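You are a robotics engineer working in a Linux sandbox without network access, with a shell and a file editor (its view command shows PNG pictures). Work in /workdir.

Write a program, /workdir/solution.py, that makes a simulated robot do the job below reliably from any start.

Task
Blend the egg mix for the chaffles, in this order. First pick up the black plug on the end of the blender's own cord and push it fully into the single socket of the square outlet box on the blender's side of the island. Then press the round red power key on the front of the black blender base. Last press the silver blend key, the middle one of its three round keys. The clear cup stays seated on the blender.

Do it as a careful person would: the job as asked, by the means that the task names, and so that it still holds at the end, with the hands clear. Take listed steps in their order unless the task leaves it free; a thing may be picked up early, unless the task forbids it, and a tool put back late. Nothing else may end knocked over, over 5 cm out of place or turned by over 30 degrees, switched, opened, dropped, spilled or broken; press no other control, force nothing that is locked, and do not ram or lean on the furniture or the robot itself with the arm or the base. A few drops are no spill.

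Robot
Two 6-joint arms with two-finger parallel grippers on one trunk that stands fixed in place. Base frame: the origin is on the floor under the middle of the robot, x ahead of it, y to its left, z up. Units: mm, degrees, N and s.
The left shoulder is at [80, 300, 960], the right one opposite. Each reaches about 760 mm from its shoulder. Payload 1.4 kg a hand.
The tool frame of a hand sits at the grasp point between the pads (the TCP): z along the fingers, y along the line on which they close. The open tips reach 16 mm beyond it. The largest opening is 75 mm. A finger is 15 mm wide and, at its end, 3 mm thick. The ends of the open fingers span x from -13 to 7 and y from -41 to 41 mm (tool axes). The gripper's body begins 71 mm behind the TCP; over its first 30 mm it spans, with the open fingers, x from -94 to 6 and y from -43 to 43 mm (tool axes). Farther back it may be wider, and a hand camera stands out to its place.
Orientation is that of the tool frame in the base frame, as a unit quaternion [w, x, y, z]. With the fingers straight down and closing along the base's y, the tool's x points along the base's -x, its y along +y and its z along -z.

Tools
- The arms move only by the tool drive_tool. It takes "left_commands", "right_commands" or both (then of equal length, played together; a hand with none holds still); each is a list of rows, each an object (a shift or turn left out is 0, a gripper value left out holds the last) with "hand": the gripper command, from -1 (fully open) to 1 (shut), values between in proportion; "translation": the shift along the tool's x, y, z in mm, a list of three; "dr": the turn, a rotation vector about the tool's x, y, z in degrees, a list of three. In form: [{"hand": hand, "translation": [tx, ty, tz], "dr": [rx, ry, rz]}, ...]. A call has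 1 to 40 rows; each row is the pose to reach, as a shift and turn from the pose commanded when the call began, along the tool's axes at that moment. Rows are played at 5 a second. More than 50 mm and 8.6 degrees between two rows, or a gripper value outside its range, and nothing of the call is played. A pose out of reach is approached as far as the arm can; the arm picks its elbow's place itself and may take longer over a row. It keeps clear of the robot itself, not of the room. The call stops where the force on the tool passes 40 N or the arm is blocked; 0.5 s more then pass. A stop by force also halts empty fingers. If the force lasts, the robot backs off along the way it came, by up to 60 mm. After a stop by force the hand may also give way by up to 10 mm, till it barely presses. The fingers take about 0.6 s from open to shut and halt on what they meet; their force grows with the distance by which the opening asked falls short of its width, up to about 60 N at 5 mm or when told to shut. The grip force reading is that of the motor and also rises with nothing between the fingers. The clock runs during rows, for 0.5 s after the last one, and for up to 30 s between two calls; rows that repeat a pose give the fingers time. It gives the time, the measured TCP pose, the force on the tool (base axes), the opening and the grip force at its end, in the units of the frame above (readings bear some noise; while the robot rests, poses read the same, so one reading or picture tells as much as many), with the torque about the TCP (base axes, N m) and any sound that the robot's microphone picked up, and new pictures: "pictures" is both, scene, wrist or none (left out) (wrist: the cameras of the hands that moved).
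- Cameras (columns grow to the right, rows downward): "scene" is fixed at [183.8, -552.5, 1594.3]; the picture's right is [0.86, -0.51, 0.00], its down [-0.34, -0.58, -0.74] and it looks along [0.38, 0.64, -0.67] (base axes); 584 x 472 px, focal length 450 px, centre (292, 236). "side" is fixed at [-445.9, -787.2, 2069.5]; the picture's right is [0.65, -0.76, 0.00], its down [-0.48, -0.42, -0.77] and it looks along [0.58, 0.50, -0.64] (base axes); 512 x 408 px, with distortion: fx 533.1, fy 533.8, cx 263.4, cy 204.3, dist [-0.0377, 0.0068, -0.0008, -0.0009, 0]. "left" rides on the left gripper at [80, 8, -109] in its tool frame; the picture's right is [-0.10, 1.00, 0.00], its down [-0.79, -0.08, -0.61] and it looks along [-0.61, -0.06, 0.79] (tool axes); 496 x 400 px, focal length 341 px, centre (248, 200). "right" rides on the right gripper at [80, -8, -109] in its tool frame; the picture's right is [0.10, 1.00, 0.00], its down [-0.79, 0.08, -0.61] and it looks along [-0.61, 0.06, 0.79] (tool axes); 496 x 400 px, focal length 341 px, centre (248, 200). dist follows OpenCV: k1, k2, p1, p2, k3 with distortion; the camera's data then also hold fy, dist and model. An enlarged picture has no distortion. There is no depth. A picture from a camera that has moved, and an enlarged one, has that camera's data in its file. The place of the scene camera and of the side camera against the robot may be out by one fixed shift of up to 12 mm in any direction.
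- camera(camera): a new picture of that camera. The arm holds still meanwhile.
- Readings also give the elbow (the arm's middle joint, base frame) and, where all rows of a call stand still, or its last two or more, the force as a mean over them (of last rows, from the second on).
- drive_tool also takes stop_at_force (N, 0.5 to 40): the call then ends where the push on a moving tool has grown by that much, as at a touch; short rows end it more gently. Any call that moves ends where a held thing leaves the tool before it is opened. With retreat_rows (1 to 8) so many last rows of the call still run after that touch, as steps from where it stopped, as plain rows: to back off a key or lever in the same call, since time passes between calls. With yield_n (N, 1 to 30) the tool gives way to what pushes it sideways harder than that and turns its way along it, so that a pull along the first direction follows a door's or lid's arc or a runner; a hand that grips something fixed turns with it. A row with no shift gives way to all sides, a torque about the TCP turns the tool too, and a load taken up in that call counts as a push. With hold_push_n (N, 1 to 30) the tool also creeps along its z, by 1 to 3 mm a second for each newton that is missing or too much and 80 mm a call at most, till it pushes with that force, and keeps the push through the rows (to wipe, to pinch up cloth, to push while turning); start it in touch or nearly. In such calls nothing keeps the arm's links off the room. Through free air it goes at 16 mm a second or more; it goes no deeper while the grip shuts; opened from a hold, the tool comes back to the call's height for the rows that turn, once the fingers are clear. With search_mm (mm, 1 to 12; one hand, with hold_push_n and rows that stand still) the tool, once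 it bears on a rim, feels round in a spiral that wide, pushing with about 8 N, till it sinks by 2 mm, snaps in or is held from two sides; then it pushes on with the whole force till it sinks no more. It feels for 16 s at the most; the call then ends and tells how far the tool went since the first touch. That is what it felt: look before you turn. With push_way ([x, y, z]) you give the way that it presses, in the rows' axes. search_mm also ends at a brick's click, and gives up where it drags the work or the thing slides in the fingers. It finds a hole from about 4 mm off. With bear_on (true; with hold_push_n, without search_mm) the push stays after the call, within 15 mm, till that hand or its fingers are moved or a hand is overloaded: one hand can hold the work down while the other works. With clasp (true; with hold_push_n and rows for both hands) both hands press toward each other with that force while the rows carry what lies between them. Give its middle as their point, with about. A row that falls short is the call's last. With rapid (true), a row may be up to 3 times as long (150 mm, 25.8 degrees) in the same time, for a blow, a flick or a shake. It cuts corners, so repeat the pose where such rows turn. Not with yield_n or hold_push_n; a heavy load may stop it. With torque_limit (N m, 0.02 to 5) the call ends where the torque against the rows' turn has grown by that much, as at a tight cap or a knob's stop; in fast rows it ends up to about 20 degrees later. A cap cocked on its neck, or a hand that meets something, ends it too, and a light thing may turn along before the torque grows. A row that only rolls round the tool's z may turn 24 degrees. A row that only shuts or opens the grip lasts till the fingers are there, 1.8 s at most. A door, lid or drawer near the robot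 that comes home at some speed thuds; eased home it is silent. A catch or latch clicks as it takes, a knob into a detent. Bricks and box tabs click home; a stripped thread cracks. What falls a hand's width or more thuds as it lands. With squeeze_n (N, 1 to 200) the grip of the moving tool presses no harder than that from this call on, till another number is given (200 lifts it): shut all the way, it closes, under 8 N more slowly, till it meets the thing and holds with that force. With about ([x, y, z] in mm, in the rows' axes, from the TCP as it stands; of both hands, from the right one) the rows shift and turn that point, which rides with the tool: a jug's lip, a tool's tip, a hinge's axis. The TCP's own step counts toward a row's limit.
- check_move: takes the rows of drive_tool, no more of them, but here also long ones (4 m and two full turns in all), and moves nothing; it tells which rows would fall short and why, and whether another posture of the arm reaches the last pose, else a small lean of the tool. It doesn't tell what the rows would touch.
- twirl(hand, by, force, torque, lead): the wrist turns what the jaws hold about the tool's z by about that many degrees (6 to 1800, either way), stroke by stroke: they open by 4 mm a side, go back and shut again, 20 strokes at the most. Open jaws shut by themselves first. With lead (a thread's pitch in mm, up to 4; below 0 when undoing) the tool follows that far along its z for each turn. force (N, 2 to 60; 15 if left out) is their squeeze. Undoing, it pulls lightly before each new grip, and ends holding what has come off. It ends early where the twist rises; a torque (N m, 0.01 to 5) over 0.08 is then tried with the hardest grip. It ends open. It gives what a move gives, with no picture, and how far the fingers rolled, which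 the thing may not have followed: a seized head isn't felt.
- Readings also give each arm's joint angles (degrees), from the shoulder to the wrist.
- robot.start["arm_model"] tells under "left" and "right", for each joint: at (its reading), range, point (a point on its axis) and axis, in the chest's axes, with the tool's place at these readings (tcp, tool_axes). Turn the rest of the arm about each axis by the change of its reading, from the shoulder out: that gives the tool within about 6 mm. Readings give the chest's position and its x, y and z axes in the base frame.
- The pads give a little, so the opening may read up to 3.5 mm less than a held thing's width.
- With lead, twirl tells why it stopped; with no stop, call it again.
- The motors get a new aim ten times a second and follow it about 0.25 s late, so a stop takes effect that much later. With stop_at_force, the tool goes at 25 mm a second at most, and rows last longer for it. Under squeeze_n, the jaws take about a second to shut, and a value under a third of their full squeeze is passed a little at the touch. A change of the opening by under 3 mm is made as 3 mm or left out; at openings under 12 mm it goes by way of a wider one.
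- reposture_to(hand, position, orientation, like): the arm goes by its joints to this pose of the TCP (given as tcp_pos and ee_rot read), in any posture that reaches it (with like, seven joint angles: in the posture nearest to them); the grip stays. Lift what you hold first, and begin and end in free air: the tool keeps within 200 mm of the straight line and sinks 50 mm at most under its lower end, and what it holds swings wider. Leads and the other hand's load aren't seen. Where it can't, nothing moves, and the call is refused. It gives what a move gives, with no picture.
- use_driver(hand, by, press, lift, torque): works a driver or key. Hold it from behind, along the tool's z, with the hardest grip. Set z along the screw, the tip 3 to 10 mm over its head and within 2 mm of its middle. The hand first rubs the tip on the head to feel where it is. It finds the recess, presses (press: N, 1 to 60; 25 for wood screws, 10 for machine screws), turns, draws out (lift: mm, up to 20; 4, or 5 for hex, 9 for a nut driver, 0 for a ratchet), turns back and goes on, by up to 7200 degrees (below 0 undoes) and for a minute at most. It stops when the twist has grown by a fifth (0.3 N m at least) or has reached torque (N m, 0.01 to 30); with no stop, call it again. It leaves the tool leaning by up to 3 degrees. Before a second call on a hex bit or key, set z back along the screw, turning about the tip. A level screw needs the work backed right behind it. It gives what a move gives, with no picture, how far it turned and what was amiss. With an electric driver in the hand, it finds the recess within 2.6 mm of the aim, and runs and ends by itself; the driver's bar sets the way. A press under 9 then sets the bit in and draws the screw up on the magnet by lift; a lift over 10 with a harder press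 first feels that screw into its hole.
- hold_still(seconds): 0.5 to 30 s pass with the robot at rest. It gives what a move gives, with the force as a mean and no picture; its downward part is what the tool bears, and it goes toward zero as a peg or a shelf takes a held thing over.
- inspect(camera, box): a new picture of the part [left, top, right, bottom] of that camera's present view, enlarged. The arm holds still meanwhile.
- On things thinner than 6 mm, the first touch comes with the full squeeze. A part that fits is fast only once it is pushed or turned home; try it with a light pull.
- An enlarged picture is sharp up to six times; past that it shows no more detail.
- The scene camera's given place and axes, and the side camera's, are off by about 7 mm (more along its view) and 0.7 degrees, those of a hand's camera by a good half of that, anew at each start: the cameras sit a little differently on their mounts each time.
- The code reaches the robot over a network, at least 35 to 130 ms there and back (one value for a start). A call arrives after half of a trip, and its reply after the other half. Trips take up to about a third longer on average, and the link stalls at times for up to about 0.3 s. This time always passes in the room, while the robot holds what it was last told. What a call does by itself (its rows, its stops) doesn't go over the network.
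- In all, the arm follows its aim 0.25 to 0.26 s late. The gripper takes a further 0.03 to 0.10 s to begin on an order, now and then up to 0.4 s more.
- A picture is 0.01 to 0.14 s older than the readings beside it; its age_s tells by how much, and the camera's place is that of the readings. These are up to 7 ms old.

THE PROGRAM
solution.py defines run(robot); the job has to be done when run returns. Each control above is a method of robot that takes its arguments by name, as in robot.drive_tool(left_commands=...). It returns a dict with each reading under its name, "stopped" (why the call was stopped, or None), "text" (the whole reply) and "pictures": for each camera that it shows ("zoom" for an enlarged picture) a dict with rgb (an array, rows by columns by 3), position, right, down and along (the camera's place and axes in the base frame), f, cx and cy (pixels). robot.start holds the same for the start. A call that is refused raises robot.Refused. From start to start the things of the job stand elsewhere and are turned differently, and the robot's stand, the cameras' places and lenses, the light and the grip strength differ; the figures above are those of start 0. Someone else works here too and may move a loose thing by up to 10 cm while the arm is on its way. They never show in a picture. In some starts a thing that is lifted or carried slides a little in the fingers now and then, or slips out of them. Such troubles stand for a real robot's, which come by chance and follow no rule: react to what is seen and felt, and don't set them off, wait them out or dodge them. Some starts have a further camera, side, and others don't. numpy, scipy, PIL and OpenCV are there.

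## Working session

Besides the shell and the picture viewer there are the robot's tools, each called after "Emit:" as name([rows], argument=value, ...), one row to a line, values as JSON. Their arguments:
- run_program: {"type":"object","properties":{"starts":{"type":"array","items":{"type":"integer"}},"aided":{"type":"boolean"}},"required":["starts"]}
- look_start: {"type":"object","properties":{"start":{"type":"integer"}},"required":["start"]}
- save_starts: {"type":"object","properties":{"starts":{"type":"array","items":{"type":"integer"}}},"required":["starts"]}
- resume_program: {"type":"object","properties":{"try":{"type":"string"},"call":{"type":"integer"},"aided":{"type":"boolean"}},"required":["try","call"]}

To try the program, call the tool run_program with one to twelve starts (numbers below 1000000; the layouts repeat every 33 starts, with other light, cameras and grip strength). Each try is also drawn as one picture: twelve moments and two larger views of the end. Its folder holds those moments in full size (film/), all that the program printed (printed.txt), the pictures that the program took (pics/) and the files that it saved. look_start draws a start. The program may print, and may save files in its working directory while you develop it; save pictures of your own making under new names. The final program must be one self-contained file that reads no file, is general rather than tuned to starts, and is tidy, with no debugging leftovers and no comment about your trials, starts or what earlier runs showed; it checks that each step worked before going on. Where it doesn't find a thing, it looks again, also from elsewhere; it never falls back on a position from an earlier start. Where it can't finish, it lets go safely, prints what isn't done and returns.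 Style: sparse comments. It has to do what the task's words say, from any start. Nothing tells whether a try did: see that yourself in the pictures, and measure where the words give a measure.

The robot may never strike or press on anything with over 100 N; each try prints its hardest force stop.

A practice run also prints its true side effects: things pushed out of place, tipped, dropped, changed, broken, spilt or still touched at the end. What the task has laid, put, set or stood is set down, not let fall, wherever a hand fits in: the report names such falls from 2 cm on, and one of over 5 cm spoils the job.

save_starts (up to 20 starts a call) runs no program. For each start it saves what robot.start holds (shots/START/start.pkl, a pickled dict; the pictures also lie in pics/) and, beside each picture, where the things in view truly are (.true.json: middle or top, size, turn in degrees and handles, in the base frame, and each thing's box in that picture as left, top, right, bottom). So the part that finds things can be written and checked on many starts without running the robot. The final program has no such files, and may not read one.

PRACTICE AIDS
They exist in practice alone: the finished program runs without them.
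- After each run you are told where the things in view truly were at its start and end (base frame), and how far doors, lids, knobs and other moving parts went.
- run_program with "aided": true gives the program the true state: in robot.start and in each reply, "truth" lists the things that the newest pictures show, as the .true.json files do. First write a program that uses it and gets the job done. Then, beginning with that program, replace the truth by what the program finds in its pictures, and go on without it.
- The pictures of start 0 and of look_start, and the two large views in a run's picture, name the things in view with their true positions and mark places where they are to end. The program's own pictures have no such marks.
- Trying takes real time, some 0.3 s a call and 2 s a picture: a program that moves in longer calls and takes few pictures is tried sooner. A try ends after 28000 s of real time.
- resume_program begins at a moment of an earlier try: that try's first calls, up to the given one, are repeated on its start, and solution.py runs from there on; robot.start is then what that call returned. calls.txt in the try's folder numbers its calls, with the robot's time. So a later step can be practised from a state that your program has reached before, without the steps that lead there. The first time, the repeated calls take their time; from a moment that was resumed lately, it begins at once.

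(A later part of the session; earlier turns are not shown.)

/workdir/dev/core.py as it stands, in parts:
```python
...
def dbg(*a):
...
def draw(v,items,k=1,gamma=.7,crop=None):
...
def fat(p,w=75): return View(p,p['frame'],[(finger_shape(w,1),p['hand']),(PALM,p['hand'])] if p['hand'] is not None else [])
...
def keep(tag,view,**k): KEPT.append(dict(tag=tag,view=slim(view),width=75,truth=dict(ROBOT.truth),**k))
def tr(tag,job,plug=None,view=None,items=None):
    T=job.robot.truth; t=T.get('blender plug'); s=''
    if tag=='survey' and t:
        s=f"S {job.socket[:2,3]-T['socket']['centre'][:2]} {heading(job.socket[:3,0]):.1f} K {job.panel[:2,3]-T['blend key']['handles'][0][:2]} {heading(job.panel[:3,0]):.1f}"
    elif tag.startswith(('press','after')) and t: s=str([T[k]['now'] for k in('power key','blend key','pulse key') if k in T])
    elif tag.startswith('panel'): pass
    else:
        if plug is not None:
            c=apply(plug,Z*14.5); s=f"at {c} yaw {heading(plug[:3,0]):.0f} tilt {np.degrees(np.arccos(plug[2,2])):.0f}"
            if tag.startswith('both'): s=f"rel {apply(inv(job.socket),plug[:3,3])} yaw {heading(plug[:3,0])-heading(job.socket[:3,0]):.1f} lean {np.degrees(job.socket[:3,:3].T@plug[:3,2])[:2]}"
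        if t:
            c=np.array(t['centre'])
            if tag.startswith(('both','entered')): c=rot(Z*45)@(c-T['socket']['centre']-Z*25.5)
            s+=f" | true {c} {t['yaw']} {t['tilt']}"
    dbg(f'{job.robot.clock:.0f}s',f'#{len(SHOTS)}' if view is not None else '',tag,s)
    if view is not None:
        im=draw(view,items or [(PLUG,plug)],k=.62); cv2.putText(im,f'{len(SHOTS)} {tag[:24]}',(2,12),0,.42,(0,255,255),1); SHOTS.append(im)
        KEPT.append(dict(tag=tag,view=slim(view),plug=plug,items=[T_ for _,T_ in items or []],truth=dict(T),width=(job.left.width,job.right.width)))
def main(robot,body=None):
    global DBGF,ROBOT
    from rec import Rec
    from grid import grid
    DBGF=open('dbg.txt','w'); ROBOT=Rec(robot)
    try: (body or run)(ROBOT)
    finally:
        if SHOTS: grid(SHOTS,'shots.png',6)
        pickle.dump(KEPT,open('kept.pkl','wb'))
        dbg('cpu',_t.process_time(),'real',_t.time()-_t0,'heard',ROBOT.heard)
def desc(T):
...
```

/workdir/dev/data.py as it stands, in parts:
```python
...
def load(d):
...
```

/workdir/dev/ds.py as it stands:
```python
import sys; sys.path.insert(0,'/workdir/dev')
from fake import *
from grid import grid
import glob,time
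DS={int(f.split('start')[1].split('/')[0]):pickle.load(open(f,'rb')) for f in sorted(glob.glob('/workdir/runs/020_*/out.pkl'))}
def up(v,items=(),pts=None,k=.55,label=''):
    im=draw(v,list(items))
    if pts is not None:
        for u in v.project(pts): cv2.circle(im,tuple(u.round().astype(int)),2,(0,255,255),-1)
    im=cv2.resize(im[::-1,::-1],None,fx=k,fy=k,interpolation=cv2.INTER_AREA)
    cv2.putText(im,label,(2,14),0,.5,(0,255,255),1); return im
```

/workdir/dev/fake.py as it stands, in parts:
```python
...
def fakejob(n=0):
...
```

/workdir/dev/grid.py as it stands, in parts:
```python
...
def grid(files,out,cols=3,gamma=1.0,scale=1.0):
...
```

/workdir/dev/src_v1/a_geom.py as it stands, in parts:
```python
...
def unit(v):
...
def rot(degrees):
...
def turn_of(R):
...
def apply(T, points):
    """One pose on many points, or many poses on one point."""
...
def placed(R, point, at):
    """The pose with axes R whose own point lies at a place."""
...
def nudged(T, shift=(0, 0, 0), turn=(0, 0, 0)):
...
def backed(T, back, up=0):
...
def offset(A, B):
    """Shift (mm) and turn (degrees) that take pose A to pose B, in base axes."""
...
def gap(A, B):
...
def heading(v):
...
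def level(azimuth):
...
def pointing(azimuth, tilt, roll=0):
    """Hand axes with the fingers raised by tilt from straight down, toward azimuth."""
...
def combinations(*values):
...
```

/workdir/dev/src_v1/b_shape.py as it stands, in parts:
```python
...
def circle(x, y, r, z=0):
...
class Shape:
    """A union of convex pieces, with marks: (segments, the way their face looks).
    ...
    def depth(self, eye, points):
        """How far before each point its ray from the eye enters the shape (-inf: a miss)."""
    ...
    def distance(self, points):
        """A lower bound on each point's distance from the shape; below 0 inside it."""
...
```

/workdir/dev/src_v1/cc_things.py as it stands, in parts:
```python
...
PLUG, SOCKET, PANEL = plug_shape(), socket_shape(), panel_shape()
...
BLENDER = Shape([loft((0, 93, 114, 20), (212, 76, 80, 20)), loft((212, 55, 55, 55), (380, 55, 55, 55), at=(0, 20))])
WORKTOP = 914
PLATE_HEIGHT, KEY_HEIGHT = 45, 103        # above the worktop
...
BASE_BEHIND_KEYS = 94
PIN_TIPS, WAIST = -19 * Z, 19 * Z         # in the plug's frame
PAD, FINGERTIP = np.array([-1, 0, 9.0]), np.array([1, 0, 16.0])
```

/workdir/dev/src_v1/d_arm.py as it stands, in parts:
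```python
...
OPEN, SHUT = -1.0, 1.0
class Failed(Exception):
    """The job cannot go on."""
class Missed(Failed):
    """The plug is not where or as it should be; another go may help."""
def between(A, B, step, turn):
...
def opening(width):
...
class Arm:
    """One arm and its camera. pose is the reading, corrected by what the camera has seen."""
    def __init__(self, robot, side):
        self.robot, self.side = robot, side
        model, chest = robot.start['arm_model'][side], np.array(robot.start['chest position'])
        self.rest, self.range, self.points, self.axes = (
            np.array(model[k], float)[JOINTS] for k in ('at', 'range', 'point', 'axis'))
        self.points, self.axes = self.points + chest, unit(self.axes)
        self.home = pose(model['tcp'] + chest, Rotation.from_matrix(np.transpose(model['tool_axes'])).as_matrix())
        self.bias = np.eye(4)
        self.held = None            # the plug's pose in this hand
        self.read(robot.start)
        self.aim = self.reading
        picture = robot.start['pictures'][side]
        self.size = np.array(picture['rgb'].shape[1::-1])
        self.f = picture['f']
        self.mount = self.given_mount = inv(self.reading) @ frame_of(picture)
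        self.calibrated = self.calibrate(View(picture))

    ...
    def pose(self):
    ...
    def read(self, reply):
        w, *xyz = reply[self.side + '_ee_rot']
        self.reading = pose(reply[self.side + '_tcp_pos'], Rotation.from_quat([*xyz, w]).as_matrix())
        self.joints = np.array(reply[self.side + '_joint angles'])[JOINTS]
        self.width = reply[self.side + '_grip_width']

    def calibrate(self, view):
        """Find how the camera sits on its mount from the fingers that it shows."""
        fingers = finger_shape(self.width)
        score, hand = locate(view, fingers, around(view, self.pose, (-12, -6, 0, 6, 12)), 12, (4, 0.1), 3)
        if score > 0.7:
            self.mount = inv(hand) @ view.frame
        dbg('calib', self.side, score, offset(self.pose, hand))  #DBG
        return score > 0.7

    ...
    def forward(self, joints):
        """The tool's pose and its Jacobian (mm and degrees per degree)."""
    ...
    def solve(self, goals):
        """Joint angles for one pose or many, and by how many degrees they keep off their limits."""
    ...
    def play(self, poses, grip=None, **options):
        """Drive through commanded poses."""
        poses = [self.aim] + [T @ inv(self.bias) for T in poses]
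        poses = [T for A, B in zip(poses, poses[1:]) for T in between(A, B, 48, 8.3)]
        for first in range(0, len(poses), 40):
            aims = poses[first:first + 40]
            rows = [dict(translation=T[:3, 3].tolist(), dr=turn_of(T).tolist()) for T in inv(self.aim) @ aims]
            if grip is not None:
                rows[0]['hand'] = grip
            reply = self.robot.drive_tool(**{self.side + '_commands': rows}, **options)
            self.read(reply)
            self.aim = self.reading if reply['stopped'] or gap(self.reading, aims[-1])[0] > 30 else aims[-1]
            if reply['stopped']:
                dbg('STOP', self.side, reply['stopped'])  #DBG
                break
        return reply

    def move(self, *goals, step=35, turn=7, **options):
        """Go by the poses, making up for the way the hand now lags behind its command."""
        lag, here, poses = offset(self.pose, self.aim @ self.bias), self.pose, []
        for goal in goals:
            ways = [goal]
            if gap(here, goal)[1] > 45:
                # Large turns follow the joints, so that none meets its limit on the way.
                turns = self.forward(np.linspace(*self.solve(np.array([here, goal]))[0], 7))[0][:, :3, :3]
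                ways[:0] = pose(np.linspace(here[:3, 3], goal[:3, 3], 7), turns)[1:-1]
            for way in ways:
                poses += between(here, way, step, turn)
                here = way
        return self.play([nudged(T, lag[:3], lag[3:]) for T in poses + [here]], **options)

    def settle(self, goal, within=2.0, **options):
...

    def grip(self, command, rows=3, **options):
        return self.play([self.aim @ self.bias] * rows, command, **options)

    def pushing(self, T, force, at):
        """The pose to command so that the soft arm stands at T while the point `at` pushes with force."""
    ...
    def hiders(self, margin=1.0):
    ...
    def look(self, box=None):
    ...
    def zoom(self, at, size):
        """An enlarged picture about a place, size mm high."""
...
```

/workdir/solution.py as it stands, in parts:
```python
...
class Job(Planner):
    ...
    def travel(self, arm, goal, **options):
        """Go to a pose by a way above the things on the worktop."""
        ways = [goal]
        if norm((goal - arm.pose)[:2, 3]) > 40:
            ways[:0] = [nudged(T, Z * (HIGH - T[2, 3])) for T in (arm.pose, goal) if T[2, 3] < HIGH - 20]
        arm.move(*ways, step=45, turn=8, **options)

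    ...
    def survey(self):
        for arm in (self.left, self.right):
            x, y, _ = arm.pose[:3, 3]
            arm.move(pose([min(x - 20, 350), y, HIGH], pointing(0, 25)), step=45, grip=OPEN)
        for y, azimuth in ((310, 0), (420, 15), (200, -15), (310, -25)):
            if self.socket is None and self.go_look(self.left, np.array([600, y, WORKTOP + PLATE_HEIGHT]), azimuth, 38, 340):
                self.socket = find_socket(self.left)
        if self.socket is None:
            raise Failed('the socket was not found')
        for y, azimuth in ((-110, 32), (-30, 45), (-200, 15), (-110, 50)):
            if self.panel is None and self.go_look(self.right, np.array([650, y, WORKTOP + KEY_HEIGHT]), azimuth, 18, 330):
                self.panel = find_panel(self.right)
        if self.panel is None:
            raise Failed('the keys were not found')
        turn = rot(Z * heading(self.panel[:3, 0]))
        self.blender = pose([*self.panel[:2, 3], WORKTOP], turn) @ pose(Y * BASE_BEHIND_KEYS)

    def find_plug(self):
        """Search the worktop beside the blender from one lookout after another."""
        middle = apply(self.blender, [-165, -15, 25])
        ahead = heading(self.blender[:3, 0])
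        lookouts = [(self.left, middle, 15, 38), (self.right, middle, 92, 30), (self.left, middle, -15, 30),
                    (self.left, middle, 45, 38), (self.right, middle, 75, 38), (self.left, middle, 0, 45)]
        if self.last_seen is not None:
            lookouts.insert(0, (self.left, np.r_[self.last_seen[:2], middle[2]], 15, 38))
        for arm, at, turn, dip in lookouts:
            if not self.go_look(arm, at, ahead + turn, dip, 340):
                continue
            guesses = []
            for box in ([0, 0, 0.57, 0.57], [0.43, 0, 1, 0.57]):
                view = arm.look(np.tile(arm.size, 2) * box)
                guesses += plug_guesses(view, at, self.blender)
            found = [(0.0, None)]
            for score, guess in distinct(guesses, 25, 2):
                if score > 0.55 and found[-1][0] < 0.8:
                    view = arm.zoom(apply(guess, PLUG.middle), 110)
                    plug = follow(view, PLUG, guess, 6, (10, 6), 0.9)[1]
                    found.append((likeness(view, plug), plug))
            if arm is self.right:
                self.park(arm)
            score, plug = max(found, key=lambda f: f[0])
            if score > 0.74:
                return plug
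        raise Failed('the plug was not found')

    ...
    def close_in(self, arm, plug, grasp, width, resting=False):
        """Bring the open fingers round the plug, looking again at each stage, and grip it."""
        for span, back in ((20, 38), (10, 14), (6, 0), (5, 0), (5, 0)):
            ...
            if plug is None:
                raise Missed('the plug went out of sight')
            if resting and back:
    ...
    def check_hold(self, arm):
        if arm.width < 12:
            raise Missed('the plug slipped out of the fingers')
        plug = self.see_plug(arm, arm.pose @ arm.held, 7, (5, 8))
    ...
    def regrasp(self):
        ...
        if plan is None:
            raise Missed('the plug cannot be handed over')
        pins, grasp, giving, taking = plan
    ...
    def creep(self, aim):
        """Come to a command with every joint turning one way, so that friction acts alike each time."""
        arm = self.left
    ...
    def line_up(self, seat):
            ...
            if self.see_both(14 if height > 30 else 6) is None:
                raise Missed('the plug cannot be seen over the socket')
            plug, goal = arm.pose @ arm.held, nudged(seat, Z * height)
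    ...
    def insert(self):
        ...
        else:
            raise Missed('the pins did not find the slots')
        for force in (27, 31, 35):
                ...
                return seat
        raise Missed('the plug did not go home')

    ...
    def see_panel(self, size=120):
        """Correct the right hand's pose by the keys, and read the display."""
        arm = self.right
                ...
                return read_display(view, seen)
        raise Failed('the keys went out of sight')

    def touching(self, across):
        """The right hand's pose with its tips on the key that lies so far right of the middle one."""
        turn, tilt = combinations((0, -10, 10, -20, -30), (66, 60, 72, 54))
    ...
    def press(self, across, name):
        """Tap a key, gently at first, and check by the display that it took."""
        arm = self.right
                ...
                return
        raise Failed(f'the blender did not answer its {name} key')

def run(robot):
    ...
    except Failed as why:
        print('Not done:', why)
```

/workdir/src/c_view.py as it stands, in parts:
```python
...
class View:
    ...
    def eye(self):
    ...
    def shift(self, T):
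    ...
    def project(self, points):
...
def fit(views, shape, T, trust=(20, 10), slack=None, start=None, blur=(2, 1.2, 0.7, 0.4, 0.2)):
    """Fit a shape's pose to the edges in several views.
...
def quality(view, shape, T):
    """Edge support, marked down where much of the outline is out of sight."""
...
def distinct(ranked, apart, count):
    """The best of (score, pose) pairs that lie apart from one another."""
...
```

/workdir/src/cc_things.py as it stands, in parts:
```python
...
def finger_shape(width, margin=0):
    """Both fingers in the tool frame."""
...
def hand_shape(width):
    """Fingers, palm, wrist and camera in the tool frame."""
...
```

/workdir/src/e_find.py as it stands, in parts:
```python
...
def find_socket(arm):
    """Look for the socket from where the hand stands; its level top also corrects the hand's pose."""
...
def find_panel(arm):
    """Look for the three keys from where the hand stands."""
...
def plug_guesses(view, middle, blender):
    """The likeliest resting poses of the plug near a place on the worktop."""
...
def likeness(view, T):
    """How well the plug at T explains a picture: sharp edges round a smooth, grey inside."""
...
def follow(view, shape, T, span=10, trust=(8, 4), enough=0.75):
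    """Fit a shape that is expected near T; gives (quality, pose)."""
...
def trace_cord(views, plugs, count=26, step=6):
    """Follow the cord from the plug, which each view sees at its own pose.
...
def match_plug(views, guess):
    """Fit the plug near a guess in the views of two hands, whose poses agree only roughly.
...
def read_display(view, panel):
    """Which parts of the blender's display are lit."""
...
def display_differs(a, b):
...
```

```bash
cd /workdir; cat > src/ee_plan.py <<'EOF'
# ---------------------------------------------------------------- planning

BEST_SLANT, SLANTS = 58, (44, 72)     # between fingers and pins, for a hold from which the plug can be seated
PIN_SPAN = 24


def slant(held):
    return np.degrees(np.arctan2(-held[..., 0, 2], -held[..., 2, 2]))


def room_between(a, A, b, B):
    """The clearance of shape a at pose A from shape b at pose B."""
    return min(b.distance(apply(inv(B) @ A, a.skin)).min(), a.distance(apply(inv(A) @ B, b.skin)).min())


def girth(grasp):
    """How wide the plug's body is between the fingers of a hand at this pose in its frame."""
    return 32 if abs(grasp[0, 1]) > 0.7 else 20


def pin_grasps():
    """Poses of a hand, in the plug's frame, with a finger on the outside of each pin."""
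    grasps = []
    for half, pitch in itertools.product((0, 180), (0, -25, 25, -50, 50, 75)):
        R = rot(Z * half) @ rot(X * pitch) @ rot(Z * 90)
        fingers = finger_shape(PIN_SPAN).skin @ R.T - R @ PAD
        grasps.append(placed(R, PAD, -Z * (3 + fingers[abs(fingers[:, 1]) < 12, 2].max())))
    return grasps


class Planner:
    """Chooses poses for both hands among the things on the worktop."""

    def __init__(self, left, right):
        self.left, self.right = left, right
        self.socket = self.blender = None
        self.cord = np.zeros((0, 3))      # points of the cord in the frame of the resting plug

    def clearance(self, T, width=75):
        """The room between a hand at T and the worktop, the blender and the outlet box."""
        points = apply(T, hand_shape(width).skin)
        things = [(shape, place) for shape, place in ((BLENDER, self.blender), (SOCKET, self.socket)) if place is not None]
        return min([points[:, 2].min() - WORKTOP] + [s.distance(apply(inv(P), points)).min() for s, P in things])

    @property
    def seat(self):
        """The plug in the socket with its cord bent toward the blender; the other way round it gets under the plug."""
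        return self.socket if apply(inv(self.socket), self.blender[:3, 3])[0] > 0 else self.socket @ HALF_TURN

    def seatable(self, held):
        """Whether the left hand can seat the plug when it holds it so."""
        fits = (SLANTS[0] < slant(held)) & (slant(held) < SLANTS[1]) & (abs(held[..., 1, 2]) < 0.3)
        return fits & (self.left.solve(nudged(self.seat, Z * 25) @ inv(held))[1] > 3)

    def grasp(self, plug, near=None):
        """The left hand's pose, in the frame of a resting plug, to grip it."""
        azimuth, tilt, roll = combinations(range(-90, 61, 4), range(34, 67, 4), (0, -15, 15, -30, 30))
        R = pointing(azimuth, tilt, roll)
        faces = np.vstack([plug[:3, :2].T, -plug[:3, :2].T])
        faces = faces[np.argmax(R[:, :, 1] @ faces.T, 1)]
        skew = np.degrees(np.arccos(np.minimum((faces * R[:, :, 1]).sum(1), 1)))
        change = 0 * skew if near is None else norm(turn_of(R @ near[:3, :3].T), axis=1)
        good = (skew < 36) & (change < 25)
        if not good.any():
            raise Missed('the plug has turned away')
        R, faces, skew, roll, change = (part[good] for part in (R, faces, skew, roll, change))
        waist = apply(plug, WAIST)
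        hands = placed(R, PAD, waist + Z * max(0, WORKTOP + 13 - waist[2]))
        squared = rot(unit(np.cross(faces, R[:, :, 1])) * skew[:, None]) @ plug[:3, :3]
        held = inv(hands) @ placed(squared, WAIST, waist)
        spare = np.minimum(self.left.solve(hands)[1], self.left.solve(backed(hands, 60, 15))[1])
        worth = np.minimum(spare, 20) * 0.5 - 0.4 * skew - 2 * np.maximum(0, skew - 17) - 0.15 * abs(roll) - 0.5 * change
        worth += np.where(self.seatable(held), 30 - 0.4 * abs(slant(held) - BEST_SLANT), -0.03 * abs(slant(held) - 30))
        best, chosen = -np.inf, None
        for i in np.argsort(-worth):
            if spare[i] > 2 and worth[i] > best:
                grasp = inv(plug) @ hands[i]
                room, free = self.clearance(hands[i], 56), self.room_from_cord(grasp)
                total = worth[i] - max(0, 8 - room) - 1.5 * np.clip(12 - free, 0, 16)
                if room > 1.5 and total > best:
                    best, chosen = total, grasp
                    info = (heading(R[i, :, 2]), roll[i], skew[i], slant(held[i]), girth(chosen), spare[i], room, free, best)  #DBG
        if chosen is None:
            raise Missed('the plug cannot be gripped where it lies')
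        dbg('  grasp az roll skew slant girth spare room free worth', np.array(info))  #DBG
        return chosen

    def room_from_cord(self, grasp):
        """How near the open hand comes to the cord on its way in."""
        points = np.vstack([apply(inv(backed(grasp, back)), self.cord) for back in range(0, 61, 15)])
        return hand_shape(girth(grasp) + 18).distance(points).min(initial=np.inf)

    def meeting_poses(self):
        """Poses of the right hand for a hand-over beside the blender, and what each is worth."""
        azimuth, tilt, roll = combinations(range(10, 101, 15), (55, 70, 85, 100), range(-100, 101, 20))
        places = apply(self.blender, [(-165, -70, 125), (-175, 0, 125), (-210, -60, 135), (-250, -90, 135)])
        rights = placed(pointing(azimuth, tilt, roll), PAD, places[:, None]).reshape(-1, 4, 4)
        worth = np.minimum(self.right.solve(rights)[1], self.right.solve(backed(rights, 70))[1])
        worth = np.minimum(worth, 25) - np.repeat([0, 0, 4, 12], len(roll))
        rights, worth = rights[worth > 0], worth[worth > 0]
        worth = np.minimum(worth, [self.clearance(T, 48) - 10 for T in rights])
        return rights[worth > 0], worth[worth > 0]

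    def meeting(self, rights, worth, pins, grasp):
        """The best pose of the plug for both hands to hold it at once, as (worth, pose)."""
        width = girth(grasp) + 22
        room = room_between(hand_shape(48), pins, hand_shape(width), grasp)
        plugs = rights @ inv(pins)
        lefts = plugs @ grasp
        easy = (lefts[:, 0, 2] > 0) & (lefts[:, 2, 2] < 0.4)
        if room > 1 and easy.any():
            plugs, lefts = plugs[easy], lefts[easy]
            spare = np.minimum(self.left.solve(lefts)[1], self.left.solve(backed(lefts, 70))[1])
            apart = np.degrees(np.arccos(np.clip(pins[:3, 2] @ grasp[:3, 2], -1, 1)))
            total = np.minimum(worth[easy], spare) + min(room, 8) + 0.2 * min(0, apart - 110)
            # The cord should leave away from the right hand, and bend down or toward the blender.
            total += 6 * plugs[:, :3, 2] @ unit(Y + Z) + 14 * plugs[:, :3, 0] @ unit(self.blender[:3, 0] - Z)
            for i in np.argsort(-total):
                if spare[i] > 3 and self.clearance(lefts[i], width) > 15:
                    return total[i], plugs[i]
        return -np.inf, None

    def taking(self, rights, worth, pins):
        """How the left hand can take the plug from the right one: (worth, the plug's pose, the grasp)."""
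        plans = []
        for azimuth, bonus in ((0, 10), (90, 0)):
            grasp = placed(pointing(azimuth, BEST_SLANT), PAD, WAIST)
            total, plug = self.meeting(rights, worth, pins, grasp)
            if plug is not None and self.seatable(inv(grasp)):
                plans.append((total + bonus, plug, grasp))
        return max(plans, key=lambda p: p[0], default=None)

    def giving(self, held):
        """Ways for the left hand to give the plug to the right one, best first: (the plug's pose, the grasp)."""
        rights, worth = self.meeting_poses()
        plans = []
        for pins in pin_grasps():
            total, plug = self.meeting(rights, worth, pins, inv(held))
            back = self.taking(rights, worth, pins) if plug is not None else None
            if back is not None:
                plans.append((total + back[0] - 0.08 * gap(plug, back[1])[1] + 0.3 * pins[2, 3], plug, pins))
        return [plan[1:] for plan in sorted(plans, key=lambda p: -p[0])]

    def laying(self, arm):
        """The pose in which a hand lays the plug on the worktop beside the blender."""
        R = pointing(*combinations(range(-75, 91, 15), range(30, 71, 10), range(-90, 91, 30)))
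        turns = R @ arm.held[:3, :3]
        heights = turns[:, 2] @ PLUG.middle - (turns[:, 2] @ PLUG.corners.T).min(1)
        hands = placed(R, apply(arm.held, PLUG.middle), apply(self.blender, [-160, -10, 1]) + np.outer(heights, Z))
        spare = np.minimum(arm.solve(hands)[1], arm.solve(backed(hands, 60, 15))[1])
        for i in np.argsort(heights + 0.1 * norm(offset(arm.pose, hands)[:, 3:], axis=1)):
            for up in (0, 5, 10):
                if spare[i] > 2 and self.clearance(nudged(hands[i], Z * up), 56) > 2:
                    return nudged(hands[i], Z * up)
        return arm.pose
EOF
cat > src/f_job.py <<'EOF'
# ----------------------------------------------------------------- the job

HIGH = WORKTOP + 165


class Job(Planner):
    def __init__(self, robot):
        super().__init__(Arm(robot, 'left'), Arm(robot, 'right'))
        self.robot = robot  #DBG
        self.panel = None
        self.last_seen = None
        self.handed = 0

    # Getting about

    def travel(self, arm, goal, **options):
        """Go to a pose by a way above the things on the worktop."""
        ways = [goal]
        if norm((goal - arm.pose)[:2, 3]) > 40:
            ways[:0] = [nudged(T, Z * (HIGH - T[2, 3])) for T in (arm.pose, goal) if T[2, 3] < HIGH - 20]
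        arm.move(*ways, step=45, turn=8, **options)

    def go_look(self, arm, at, azimuth, dip, distance):
        for T in arm.lookouts(at, azimuth, dip, distance):
            if T[2, 3] > HIGH - 40 and self.clearance(T) > 45:
                self.travel(arm, T, grip=OPEN)
                return True
        return False

    def park(self, arm):
        side = np.sign(arm.points[0, 1])
        self.travel(arm, pose([380, side * 290, HIGH + 20], pointing(0, 35)))

    # Finding

    def survey(self):
        for arm in (self.left, self.right):
            x, y, _ = arm.pose[:3, 3]
            arm.move(pose([min(x - 20, 350), y, HIGH], pointing(0, 25)), step=45, grip=OPEN)
            arm.calibrated = arm.calibrated or arm.calibrate(arm.look())
        for y, azimuth in ((310, 0), (420, 15), (200, -15), (310, -25)):
            if self.socket is None and self.go_look(self.left, np.array([600, y, WORKTOP + PLATE_HEIGHT]), azimuth, 38, 340):
                self.socket = find_socket(self.left)
        if self.socket is None:
            raise Failed('the socket was not found')
        self.find_blender()
        tr('survey', self)  #DBG

    def find_blender(self):
        lookouts = [([650, y, WORKTOP + KEY_HEIGHT], azimuth) for y, azimuth in ((-110, 32), (-30, 45), (-200, 15), (-110, 50))]
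        if self.panel is not None:
            lookouts.insert(0, (self.panel[:3, 3], heading(-self.panel[:3, 2]) - 10))
        for at, azimuth in lookouts:
            panel = find_panel(self.right) if self.go_look(self.right, np.array(at), azimuth, 18, 330) else None
            if panel is not None:
                self.panel = panel
                self.blender = pose([*panel[:2, 3], WORKTOP], rot(Z * heading(panel[:3, 0]))) @ pose(Y * BASE_BEHIND_KEYS)
                return
        raise Failed('the keys of the blender were not found')

    def search(self, at, ways):
        """Look for the plug near a place with both hands' cameras; gives (score, its pose for the left hand, its cord)."""
        ahead = heading(self.blender[:3, 0])
        arms = [arm for arm, (turn, dip) in zip((self.left, self.right), ways) if self.go_look(arm, at, ahead + turn, dip, 340)]
        guesses = [guess for arm in arms for guess in plug_guesses(arm.zoom(at, 235), at, self.blender)]
        best = 0.0, None, None
        for score, guess in distinct(guesses, 35, 3):
            if score > 0.5 and best[0] < 1.2:
                views = [arm.zoom(apply(guess, PLUG.middle) + Z * 22, 175) for arm in arms]
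                match, plugs = match_plug(views, guess)
                cord, evidence = trace_cord(views, plugs)
                total = match + evidence[:12].mean() - 0.15 * (len(views) < 2)
                for v, T in zip(views, plugs): tr(f'guess {score:.2f} {likeness(v, T):.2f} {total:.2f} x{cord[4, 0]:.0f}', self, T, v, pts=apply(T, cord))  #DBG
                if total > best[0]:
                    turn = HALF_TURN if cord[4, 0] < 0 else np.eye(4)
                    sure = np.argmax(np.cumsum(evidence - 0.27)) + 1
                    best = total, plugs[0] @ turn, apply(turn, cord[:sure])
        return best

    def find_plug(self):
        """Search the worktop beside the blender from one pair of lookouts after another."""
        beside, behind, before = apply(self.blender, [(-165, -10, 25), (-190, 140, 25), (-150, -120, 25)])
        usual, other, steep = ((15, 38), (92, 32)), ((-20, 30), (70, 42)), ((50, 38), (100, 40))
        searches = [(beside, usual), (beside, other), (behind, usual), (before, other), (beside, steep)]
        if self.last_seen is not None:
            searches.insert(0, (np.r_[self.last_seen[:2], beside[2]], usual))
        best = 0.0, None, None
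        for at, ways in searches:
            best = max(best, self.search(at, ways), key=lambda b: b[0])
            if best[0] > 1.08:
                break
        self.park(self.right)
        if best[0] < 0.95:
            raise Failed('the plug was not found')
        self.cord = best[2]
        return best[1]

    def see_plug(self, arm, plug, span, trust=(8, 5)):
        """Fit the plug near where it is expected; None if it isn't there."""
        view = arm.zoom(apply(plug, PLUG.middle), 100 + span)
        other = self.right if arm is self.left else self.left
        if other.held is not None:
            fingers = [apply(inv(other.held), piece) for piece in finger_shape(other.width).pieces[::2]]
            plug = follow(view, Shape(PLUG.pieces + fingers, step=1.0), plug, span, trust)[1]
            view.hiders.append((finger_shape(other.width, 1.5), plug @ inv(other.held)))
            span = 4
        score, seen = follow(view, PLUG, plug, span, trust)
        tr(f'see {arm.side} {score:.2f} {likeness(view, seen):.2f} off {offset(plug, seen)}', self, seen, view)  #DBG
        if score < 0.52:
            return None
        self.last_seen = seen[:3, 3]
        return seen

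    # Holding the plug

    def close_in(self, arm, plug, grasp, width, resting=False):
        """Bring the open fingers round the plug, looking again at each stage, and grip it."""
        for span, back, leeway in ((24, 38, 1), (10, 14, 1), (6, 0, 1), (5, 0, 1), (5, 0, 1.3), (5, 0, 1.8)):
            plug = self.see_plug(arm, plug, span)
            if plug is None:
                raise Missed('the plug went out of sight')
            if resting and back:
                lift = pose(Z * np.clip(WORKTOP - apply(plug, PLUG.corners)[:, 2].min(), -15, 15))
                plug, arm.bias = lift @ plug, inv(arm.reading) @ lift @ arm.pose
                grasp = self.grasp(plug, arm.pose)
                width = girth(grasp)
            miss = apply(inv(arm.pose) @ plug @ grasp, PAD) - PAD
            dbg('   miss', miss)  #DBG
            if (abs(miss) < leeway * np.array([2.5, 3.5, 2.5])).all():
                break
            arm.settle(backed(plug @ grasp, back), 1.5 + back / 5, step=15, grip=opening(width + 18))
        else:
            raise Missed('the plug gives way before the fingers')
        arm.grip(SHUT)
        tr(f'shut {arm.width}', self)  #DBG
        if not -6 < arm.width - width < 2.5:
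            raise Missed('the fingers did not close squarely on the plug')
        held = inv(grasp)
        across = held[:3, np.argmax(abs(held[1, :2]))]
        square = rot(np.degrees(np.cross(across, Y * np.sign(across[1]))))
        arm.held = placed(square @ held[:3, :3], WAIST, apply(held, WAIST))

    def check_grip(self, arm):
        if arm.width < 12:
            arm.held = None
            raise Missed('the plug slipped out of the fingers')

    def check_hold(self, arm):
        """See how the plug sits in the fingers now."""
        self.check_grip(arm)
        for span, trust in ((7, (5, 8)), (20, (10, 15))):
            plug = self.see_plug(arm, arm.pose @ arm.held, span, trust)
            if plug is not None:
                arm.held = inv(arm.pose) @ plug
                dbg('   held', apply(arm.held, WAIST) - PAD, slant(arm.held), arm.held[1, :3])  #DBG
                break

    def let_go(self, arm, back=75):
        arm.grip(opening(np.clip(arm.width + 24, 44, 75)))
        arm.held = None
        arm.move(backed(arm.pose, back), step=15)

    def put_down(self, arm):
        goal = self.laying(arm)
        self.travel(arm, nudged(goal, Z * 40))
        arm.settle(goal, 3, step=10)
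        self.let_go(arm)
        self.park(arm)

    def pick(self):
        left = self.left
        plug = self.find_plug()
        grasp = self.grasp(plug)
        self.travel(left, backed(plug @ grasp, 75, 20))
        self.close_in(left, plug, grasp, girth(grasp), resting=True)
        left.settle(nudged(left.pose, Z * 65), 8, step=15)
        self.check_hold(left)

    def give(self):
        """Have the right hand take the plug by its pins, so that the left one can take a better hold."""
        left, right = self.left, self.right
        plans = self.giving(left.held)
        if not plans:
            raise Missed('the plug cannot be handed over')
        plug, pins = plans[self.handed % len(plans)]
        self.handed += 1
        dbg('  give L', desc(plug @ inv(left.held)), 'R', desc(plug @ pins), 'cord', plug[:3, 2], 'hook', plug[:3, 0], plug[:3, 3], len(plans))  #DBG
        goal = plug @ inv(left.held)
        left.move(nudged(left.pose, Z * (HIGH - 20 - left.pose[2, 3])), goal, step=25)
        left.settle(goal, 5)
        self.check_hold(left)
        plug = left.pose @ left.held
        self.travel(right, backed(plug @ pins, 140))
        right.move(backed(plug @ pins, 70))
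        self.close_in(right, plug, pins, PIN_SPAN)
        self.let_go(left, 120)
        self.check_hold(right)

    def take(self):
        """Take the plug back from the right hand in a hold from which it can be seated."""
        left, right = self.left, self.right
        plan = self.taking(*self.meeting_poses(), inv(right.held))
        if plan is None:
            raise Missed('the plug cannot be taken back')
        _, plug, grasp = plan
        dbg('  take L', desc(plug @ grasp), 'R', desc(plug @ inv(right.held)), 'cord', plug[:3, 2], 'hook', plug[:3, 0], plug[:3, 3], girth(grasp))  #DBG
        right.settle(plug @ inv(right.held), 5, step=25)
        self.check_hold(right)
        plug = right.pose @ right.held
        left.move(backed(plug @ grasp, 120), backed(plug @ grasp, 70))
        self.close_in(left, plug, grasp, girth(grasp))
        self.let_go(right, 120)
        self.park(right)
        self.check_hold(left)

    # Plugging in

    def view_socket(self, arm, plug, span):
        """A picture of the plug at the socket. The hand's pose is corrected by the socket; None if that isn't seen."""
        view = arm.zoom((self.socket[:3, 3] + plug[:3, 3]) / 2, 75 + 2 * span + plug[2, 3] - self.socket[2, 3])
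        if arm is self.right:
            view.hiders += self.left.hiders(2.5)
        view.hiders.append((PLUG, plug))
        score, seen = follow(view, SOCKET, self.socket, span, (6, 2), 0.65)
        view.hiders.pop()
        tr(f'sock {arm.side} {score:.2f} {offset(self.socket, seen)}', self, None, view, [(SOCKET, seen)]) if span > 6 or score < 0.5 else 0  #DBG
        if score < (0.28 if gap(seen, self.socket)[0] < 7 else 0.45):
            return None
        view.shift(self.socket @ inv(seen))
        arm.bias = inv(arm.reading) @ self.socket @ inv(seen) @ arm.pose
        return view

    def see_over_socket(self, arms, span=6):
        """Find the held plug against the socket; gives whether both were seen."""
        left = self.left
        self.check_grip(left)
        views = [self.view_socket(arm, left.pose @ left.held, span) for arm in arms]
        if views[0] is None:
            return False
        views = [view for view in views if view is not None]
        score, plug = follow(views[0], PLUG, left.pose @ left.held, 5, (3, 4), 0.6)
        if len(views) > 1:
            views[1].hiders = self.right.hiders() + left.hiders(2.5)
            side_score, side = follow(views[1], PLUG, plug, 6, (3, 3), 0.65)
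            if side_score > 0.45:
                plug = fit(views, PLUG, plug, (4, 4), [(0.2, 0.3)] * 2, [plug, side], (0.7, 0.4, 0.2))[0]
        for v in views: tr(f'both {quality(v, PLUG, plug):.2f}', self, plug, v, [(PLUG, plug), (SOCKET, self.socket)])  #DBG
        if score > 0.4:
            left.held, self.last_seen = inv(left.pose) @ plug, plug[:3, 3]
        return score > 0.4

    def creep(self, aim):
        """Come to a command with every joint turning one way, so that friction acts alike each time."""
        arm = self.left
        joints = arm.solve(aim)[0] + np.outer((1, 1, 0.75, 0.5, 0.25, 0.1, 0, 0), [2, -2.5, -2.5, 3, 3, 3])
        arm.play(list(arm.forward(joints)[0]))

    def carry(self):
        """Carry the plug along the blender's side and then over the socket; gives the hands whose cameras see it."""
        left = self.left
        over = nudged(self.seat, Z * 48) @ inv(left.held)
        if gap(left.pose, over)[0] > 60:
            ways = [nudged(over, self.blender[:3, 0] * along + self.blender[:3, 1] * -0.3 * along + Z * 40) for along in (130, 90, 50, 0)]
            left.move(nudged(left.pose, Z * max(0, ways[0][2, 3] - left.pose[2, 3])),
                      next((T for T in ways if left.solve(T)[1] > 3), ways[-1]), nudged(over, Z * 15), step=30)
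        left.settle(over, 6)
        side = heading(over[:3, 2]) + 105
        if side < 90 and self.go_look(self.right, self.seat[:3, 3] + Z * 20, side, 22, 370):
            return [left, self.right]
        return [left]

    def line_up(self, arms, seat):
        """Bring the pins just over the slots."""
        left = self.left
        if not (self.see_over_socket(arms, 16) or self.see_over_socket(arms, 32)):
            raise Missed('the plug cannot be seen over the socket')
        for height, gain in ((32, 1), (23, 1), (23, 1), (23, 0.8), (23, 0.7), (23, 0.6), (23, 0.6), (23, 0.6)):
            plug, goal = left.pose @ left.held, nudged(seat, Z * height)
            miss = apply(plug, PIN_TIPS) - apply(goal, PIN_TIPS)
            if height < 30 and norm(miss[:2]) < 1.1 and abs(miss[2]) < 3.5 and gap(plug, goal)[1] < 2:
                return
            change = offset(plug, goal) * gain
            self.creep(nudged(plug, change[:3], change[3:]) @ inv(plug) @ left.aim @ left.bias)
            self.see_over_socket(arms)

    def push(self, start, depths, forces):
        """Push the plug down from a command, by these depths and with these forces."""
        left = self.left
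        tips = apply(start @ left.held, PIN_TIPS)
        left.play([left.pushing(nudged(start, -Z * d), -Z * f, tips - Z * d) for d, f in np.broadcast(depths, forces)])

    def enter(self, arms):
        """Slip the pins into the slots under a light push; gives the command for the plug's full depth."""
        left = self.left
        sight = level(heading(left.pose[:3, 2]))
        for along in (0, 0, 2, -2, 4, -4):
            self.line_up(arms, nudged(self.seat, sight * along))
            start, height = left.aim @ left.bias, (left.pose @ left.held - self.seat)[2, 3]
            self.push(start, [1, 3, 5, 6.5, 8, 9, 10, 11.5, 13, 14, 15, 14, 14], [0, 0, 0, 0, 0, 1, 2, 3, 5, 6, 7, 2, 2])
            tr('entered', self, left.pose @ left.held)  #DBG
            if (left.pose @ left.held - self.seat)[2, 3] < 14:
                return nudged(start, -Z * (height - 2))
            left.play(between(left.aim @ left.bias, nudged(start, Z * 8), 10, 3))
        raise Missed('the pins did not find the slots')

    def standing_out(self, arms):
        """How far the plug, with its pins in the slots, stands out of the socket; nan if it isn't seen well."""
        views = [view for view in (self.view_socket(arm, nudged(self.seat, Z * 3), 12) for arm in arms) if view is not None]
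        for view in views:
            view.hiders.append((SOCKET, self.socket))
        fits = [fit(views, PLUG, nudged(self.seat, Z * up), (0.4, 0.4, 3, 1, 1, 1), blur=(1, 0.6, 0.3))[0] for up in (0, 3, 6, 10)]
        scores = [sum(quality(view, PLUG, T) for view in views) / max(1, len(views)) for T in fits]
        for v in views: tr(f'both out {max(scores):.2f}', self, fits[np.argmax(scores)], v, [(PLUG, fits[np.argmax(scores)]), (SOCKET, self.socket)])  #DBG
        return (fits[np.argmax(scores)] - self.seat)[2, 3] if max(scores) > 0.55 else np.nan

    def insert(self):
        left = self.left
        arms = self.carry()
        home = self.enter(arms)
        left.heard = ''
        for force in (28, 31, 34, 36):
            self.push(home, 0, np.r_[np.linspace(4, force, 12), force, np.linspace(force, 1, 10), 1])
            # Let go between pushes, so that a plug held askew can right itself in the slots.
            left.grip(opening(left.width + 12))
            out = self.standing_out(arms)
            dbg('pushed', force, left.heard, out)  #DBG
            if out < 0.7 or ('snap' in left.heard and not out > 2.5):
                return self.let_go(left)
            out = 5 if np.isnan(out) else out
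            left.settle(nudged(self.seat, Z * out) @ inv(left.held), 1.5)
            left.grip(SHUT)
            self.check_grip(left)
            home = nudged(left.aim @ left.bias, -Z * (out - 2))
        left.settle(nudged(left.pose, Z * 45), 8, step=8)
        # Most likely the cord is in the way, so it bends the other way than was thought.
        left.held = left.held @ HALF_TURN
        raise Missed('the plug did not go home')

    def plug_in(self):
        left, right = self.left, self.right
        for attempt in range(1, 8):
            try:
                if left.held is None and right.held is None:
                    self.pick()
                if right.held is None and not self.seatable(left.held):
                    self.give()
                if right.held is not None:
                    self.take()
                if self.seatable(left.held):
                    self.insert()
                    return self.park(left)
            except Missed as why:
                dbg('MISSED', why)  #DBG
                last = why
                self.clear_hands(afresh=attempt % 3 == 0)
        raise Failed(f'the plug is not in the socket: {last}')

    def clear_hands(self, afresh=True):
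        """Draw the empty hands back; to start afresh, lay the plug down too."""
        for arm in (self.right, self.left):
            if arm.held is None and arm.pose[2, 3] < HIGH:
                self.let_go(arm, 70)
        if self.right.held is None:
            self.park(self.right)
        for arm in (self.right, self.left):
            if afresh and arm.held is not None:
                self.put_down(arm)

    # The keys

    def see_panel(self, size=120):
        """Correct the right hand's pose by the keys, and read the display."""
        arm = self.right
        for span in (12, 30):
            view = arm.zoom(apply(self.panel, Y * 12), size + span)
            score, seen = follow(view, PANEL, self.panel, span, (8, 3))
            tr(f'panel {score:.2f} {offset(self.panel, seen)} {apply(inv(seen) @ arm.pose, FINGERTIP)}', self, None, view if score < 0.7 else None, [(PANEL, seen)])  #DBG
            if score > 0.6:
                arm.bias = inv(arm.reading) @ self.panel @ inv(seen) @ arm.pose
                return read_display(view, seen)
        raise Failed('the keys went out of sight')

    def touching(self, across):
        """The right hand's pose with its tips on the key that lies so far right of the middle one."""
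        turn, tilt = combinations((0, -10, 10, -20, -30), (66, 60, 72, 54))
        hands = placed(pointing(heading(-self.panel[:3, 2]) + turn, tilt), FINGERTIP, apply(self.panel, X * across))
        spare = np.minimum(*(self.right.solve(backed(hands, back))[1] for back in (-20, 60)))
        return hands[np.argmax(np.minimum(spare, 10) - 0.2 * abs(turn) - 0.2 * abs(tilt - 66))]

    def press(self, across, name):
        """Tap a key, gently at first, and check by the display that it took."""
        arm = self.right
        touch, rest = self.touching(across), backed(self.touching(-36), 75)
        if gap(arm.pose, rest)[0] > 25:
            arm.move(rest, grip=SHUT)
        before = self.see_panel()
        for force in (6, 8, 11, 15):
            arm.move(backed(touch, 30))
            for _ in range(4):
                self.see_panel()
                if norm(apply(inv(backed(touch, 10)) @ arm.pose, FINGERTIP) - FINGERTIP) < 2.5:
                    break
                arm.settle(backed(touch, 10))
            start, way = arm.aim @ arm.bias, touch[:3, 2]
            bottom = backed(start, (arm.pose - touch)[:3, 3] @ way - 2)
            push = [arm.pushing(bottom, way * force * part, apply(touch, FINGERTIP)) for part in (0.33, 0.67, 1, 1)]
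            arm.heard = ''  #DBG
            # A slow release lets the key bounce and switch again.
            arm.play(between(start, bottom, 4, 5) + push + [backed(start, 15), backed(start, 50)])
            tr(f'press {force} {arm.heard}', self)  #DBG
            arm.move(rest)
            after = self.see_panel()
            dbg('display', before.mean(), after.mean(), display_differs(before, after))  #DBG
            if display_differs(before, after):
                return
        raise Failed(f'the blender did not answer its {name} key')


def run(robot):
    job = Job(robot)
    try:
        job.survey()
        job.plug_in()
        job.find_blender()
        job.press(-36, 'power')
        job.press(0, 'blend')
        job.park(job.right)
    except (Failed, robot.Refused) as why:
        print('Not done:', why)
        dbg('FAILED', why)  #DBG
        job.clear_hands()
EOF
python - <<'EOF'
def sub(f,a,b):
    t=open(f).read(); assert a in t,(f,a); open(f,'w').write(t.replace(a,b,1))
f='src/d_arm.py'
sub(f,"        self.read(robot.start)\n","        self.heard = ''\n        self.read(robot.start)\n")
sub(f,"        self.width = reply[self.side + '_grip_width']\n","        self.width = reply[self.side + '_grip_width']\n        self.heard += reply.get('heard') or ''\n")
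sub(f,'''        fingers = finger_shape(self.width)
''','''        fingers, view.hiders = finger_shape(self.width), []
''')
sub(f,'''                break
        return reply
''','''                break
''')
sub(f,"        return self.play([nudged(T, lag","        self.play([nudged(T, lag")
sub(f,"        return self.play([self.aim @ self.bias] * rows, command, **options)","        self.play([self.aim @ self.bias] * 3, command)")
sub(f,"def grip(self, command, rows=3, **options):","def grip(self, command):")
f='dev/core.py'
sub(f,"def tr(tag,job,plug=None,view=None,items=None):","def tr(tag,job,plug=None,view=None,items=None,pts=None):")
sub(f,"elif tag.startswith('panel'): pass","elif tag.startswith(('panel','sock')): pass")
sub(f,"if tag.startswith('both'): s=f","if tag.startswith(('both','entered')): s=f")
sub(f,"        im=draw(view,items or [(PLUG,plug)],k=.62); cv2.putText","""        im=draw(view,items or [(PLUG,plug)],k=.62)
        for u in ([] if pts is None else view.project(pts)*.62): cv2.circle(im,tuple(u.round().astype(int)),1,(0,255,255),-1)
        im=im[::-1,::-1].copy(); cv2.putText""")
sub(f,"grid(SHOTS,'shots.png',6)","grid(SHOTS[:48],'shots.png',6)")
EOF
cd dev; cat > t12.py <<'EOF'
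from ds import *
for n,e in DS.items():
    job=fakejob(0); job.socket,job.blender=e['socket'],e['blender']
    T,own,_=pickle.load(open('/tmp/own.pkl','rb'))[n]; vs=[fat(d['wide']) for d in e['views'][:2]]
    cord,ev=trace_cord(vs,own); turn=HALF_TURN if cord[4,0]<0 else np.eye(4); sure=np.argmax(np.cumsum(ev-.27))+1
    plug=own[0]@turn; job.cord=apply(turn,cord[:sure]); plug[2,3]+=WORKTOP-apply(plug,PLUG.corners)[:,2].min()
    print('==',n,n%33,'hook',heading(plug[:3,0]).round(),'tilt',np.degrees(np.arccos(plug[2,2])).round(),sure); t0=time.time()
    g=job.grasp(plug); held=inv(g); across=held[:3,np.argmax(abs(held[1,:2]))]; sq=rot(np.degrees(np.cross(across,Y*np.sign(across[1])))); held=placed(sq@held[:3,:3],WAIST,apply(held,WAIST))
    if not job.seatable(held):
        P=job.giving(held)
        for pl,pins in P[:1]:
            print('  give L',desc(pl@inv(held)),'R',desc(pl@pins),'cord',pl[:3,2],'hook',pl[:3,0],apply(inv(job.blender),pl[:3,3]),len(P))
            _,pl,gr=job.taking(*job.meeting_poses(),pins)
            print('  take L',desc(pl@gr),'R',desc(pl@pins),'cord',pl[:3,2],'hook',pl[:3,0],apply(inv(job.blender),pl[:3,3]),girth(gr))
            job.right.held=inv(pins); print('  lay R',desc(job.laying(job.right)),job.laying(job.right)[:3,3])
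        if not P: print('  NO PLAN')
    job.left.held=held; print('  lay L',desc(job.laying(job.left)),job.laying(job.left)[:3,3],'%.1fs'%(time.time()-t0))
EOF
python t12.py 2>&1 | grep -v calib
```

```text
== 33 0 hook 172.0 tilt 1.0 26
  grasp az roll skew slant girth spare room free worth [-82.    0.   16.2  60.8  32.   27.2   5.6  -4.9   6.1]
  lay L [-60.  40. -90.] [577.2  -0.9 948.7] 0.3s
== 35 2 hook 56.0 tilt 5.0 26
  grasp az roll skew slant girth spare room free worth [-34.    0.    0.4  51.4  32.   48.   28.6  12.1   9.2]
  give L [-65.  82. -97.] R [ 40.  85. 100.] cord [ 0.4  0.9 -0. ] hook [-0.2  0.1 -1. ] [-168.2  -58.4  124.9] 7
  take L [ -76.   55. -149.] R [55. 85. 60.] cord [ 0.2  0.9 -0.3] hook [ 0.4 -0.3 -0.9] [-215.5  -49.9  131.5] 20
  lay R [30. 70. 90.] [556.2  34.9 954.3]
  lay L [-75.  60. -90.] [577.8  69.8 951.2] 1.3s
== 36 3 hook -64.0 tilt 4.0 26
  grasp az roll skew slant girth spare room free worth [22.   0.   4.  58.4 32.  26.4 20.9 15.3 38.2]
  lay L [-60.  50. -90.] [611.3 102.5 952.5] 0.3s
== 37 4 hook 111.0 tilt 3.0 26
  grasp az roll skew slant girth spare room free worth [22.   0.   1.1 51.  32.  39.3 28.4 12.2  8.9]
  give L [-65.  82. -97.] R [ 40.  85. 100.] cord [ 0.4  0.9 -0. ] hook [-0.2  0.1 -1. ] [-169.4  -58.8  124.9] 7
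  take L [ -76.   55. -149.] R [55. 85. 60.] cord [ 0.2  0.9 -0.3] hook [ 0.4 -0.3 -0.9] [-216.5  -50.5  131.5] 20
  lay R [15. 70. 90.] [567.9  38.9 954.3]
  lay L [-75.  60. -90.] [595.   67.3 951.3] 1.3s
== 46 13 hook 149.0 tilt 0.0 26
  grasp az roll skew slant girth spare room free worth [-30.    0.    0.7  50.3  20.   24.6  28.7  -5.8 -14.9]
  give L [ -78.   49. -171.] R [  70.   85. -100.] cord [-0.1  1.  -0.2] hook [-0.1  0.1  1. ] [-257.5  -83.   133.4] 5
  take L [-56.  63. -84.] R [70. 85. 20.] cord [0.5 0.8 0.3] hook [ 0.9 -0.3 -0.3] [-212.2  -50.4  138.3] 20
  lay R [30. 50.  0.] [626.2  43.6 939.8]
  lay L [-45.  50. -90.] [648.9  67.6 952.4] 1.3s
== 47 14 hook 31.0 tilt 2.0 26
  grasp az roll skew slant girth spare room free worth [-58.    0.    1.2  60.5  32.   45.2  11.9  13.2   8.6]
  give L [-65.  84. -99.] R [ 55.  85. 100.] cord [ 0.6  0.8 -0.1] hook [-0.2  0.  -1. ] [-165.7  -60.1  124.1] 7
  take L [ -77.   60. -118.] R [55. 85. 40.] cord [ 0.6  0.8 -0.1] hook [ 0.6 -0.5 -0.6] [-165.7  -60.1  124.1] 20
  lay R [30. 60. 30.] [545.   46.1 951.1]
  lay L [-60.  40. -90.] [569.7  68.1 948.8] 1.5s
== 48 15 hook -140.0 tilt 64.0 26
  grasp az roll skew slant girth spare room free worth [-42.    0.    8.9 -10.2  32.   57.    8.5   2.6  -8.9]
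  give L [-51.  84.  81.] R [ 70.  85. -80.] cord [-0.5  0.9  0.1] hook [-0.2 -0.  -1. ] [-174.   -67.2  125.7] 7
  take L [ -55.   36. -155.] R [  55.  100. -100.] cord [-0.2  1.  -0. ] hook [ 0.2  0.  -1. ] [-217.9  -54.9  134.8] 20
  lay R [30. 50.  0.] [602.1  78.1 933.1]
  lay L [ 0. 50.  0.] [617.5  93.6 940. ] 1.5s
== 50 17 hook -136.0 tilt 71.0 26
  grasp az roll skew slant girth spare room free worth [-46.    0.    4.4 -20.9  32.   36.    6.8  -4.9 -18.5]
  give L [-56.  88.  68.] R [ 55.  70. 100.] cord [-0.2  1.  -0.1] hook [-0.3 -0.2 -0.9] [-220.5  -53.6  133.8] 7
  take L [ -67.   54. -146.] R [ 40. 100.  60.] cord [ 0.1  1.  -0.3] hook [ 0.4 -0.3 -0.9] [-172.3  -60.6  121.7] 20
  lay R [15. 70. 90.] [612.5  61.4 951.5]
  lay L [ 0. 50.  0.] [619.5  86.7 935.4] 1.5s
== 51 18 hook -60.0 tilt 94.0 25
  grasp az roll skew slant girth spare room free worth [  2.    0.    7.5 -43.9  20.   45.8   6.3  18.3   3.1]
  give L [-69.  80.  72.] R [70. 85. 20.] cord [ 0.3  0.9 -0.1] hook [ 0.9 -0.3 -0.3] [-213.7  -50.7  134.1] 5
  take L [ -70.   76. -105.] R [55. 85. 20.] cord [ 0.6  0.8 -0.1] hook [ 0.8 -0.6 -0.3] [-166.2  -60.1  124.1] 20
  lay R [30. 60. 30.] [592.9   5.  951.1]
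  lay L [ 0. 50.  0.] [606.6  19.3 935.2] 1.3s
== 53 20 hook -178.0 tilt 7.0 26
  grasp az roll skew slant girth spare room free worth [-74.    0.   13.9  55.4  32.   25.6   5.8  -6.1   7.2]
  lay L [-60.  60. -90.] [610.9  36.6 950.9] 0.5s
== 61 28 hook 69.0 tilt 92.0 24
  grasp az roll skew slant girth spare room free worth [ -6.   15.   25.1 -51.3  20.   37.5   1.7  20.3 -27.3]
  give L [-62.  77.  73.] R [70. 85. 20.] cord [ 0.3  0.9 -0.1] hook [ 0.9 -0.3 -0.3] [-213.8  -50.8  134.1] 6
  take L [ -55.   76. -105.] R [70. 85. 20.] cord [ 0.3  0.9 -0.1] hook [ 0.9 -0.3 -0.3] [-213.8  -50.8  134.1] 20
  lay R [30. 60. 30.] [626.8  47.  951.1]
  lay L [ 0. 50.  0.] [640.6  61.3 935.6] 1.2s
== 63 30 hook -114.0 tilt 5.0 26
  grasp az roll skew slant girth spare room free worth [-26.    0.    1.7  53.5  32.   62.3  16.9  13.9  37.5]
  lay L [-75.  60. -90.] [564.8  71.6 951. ] 0.3s
```

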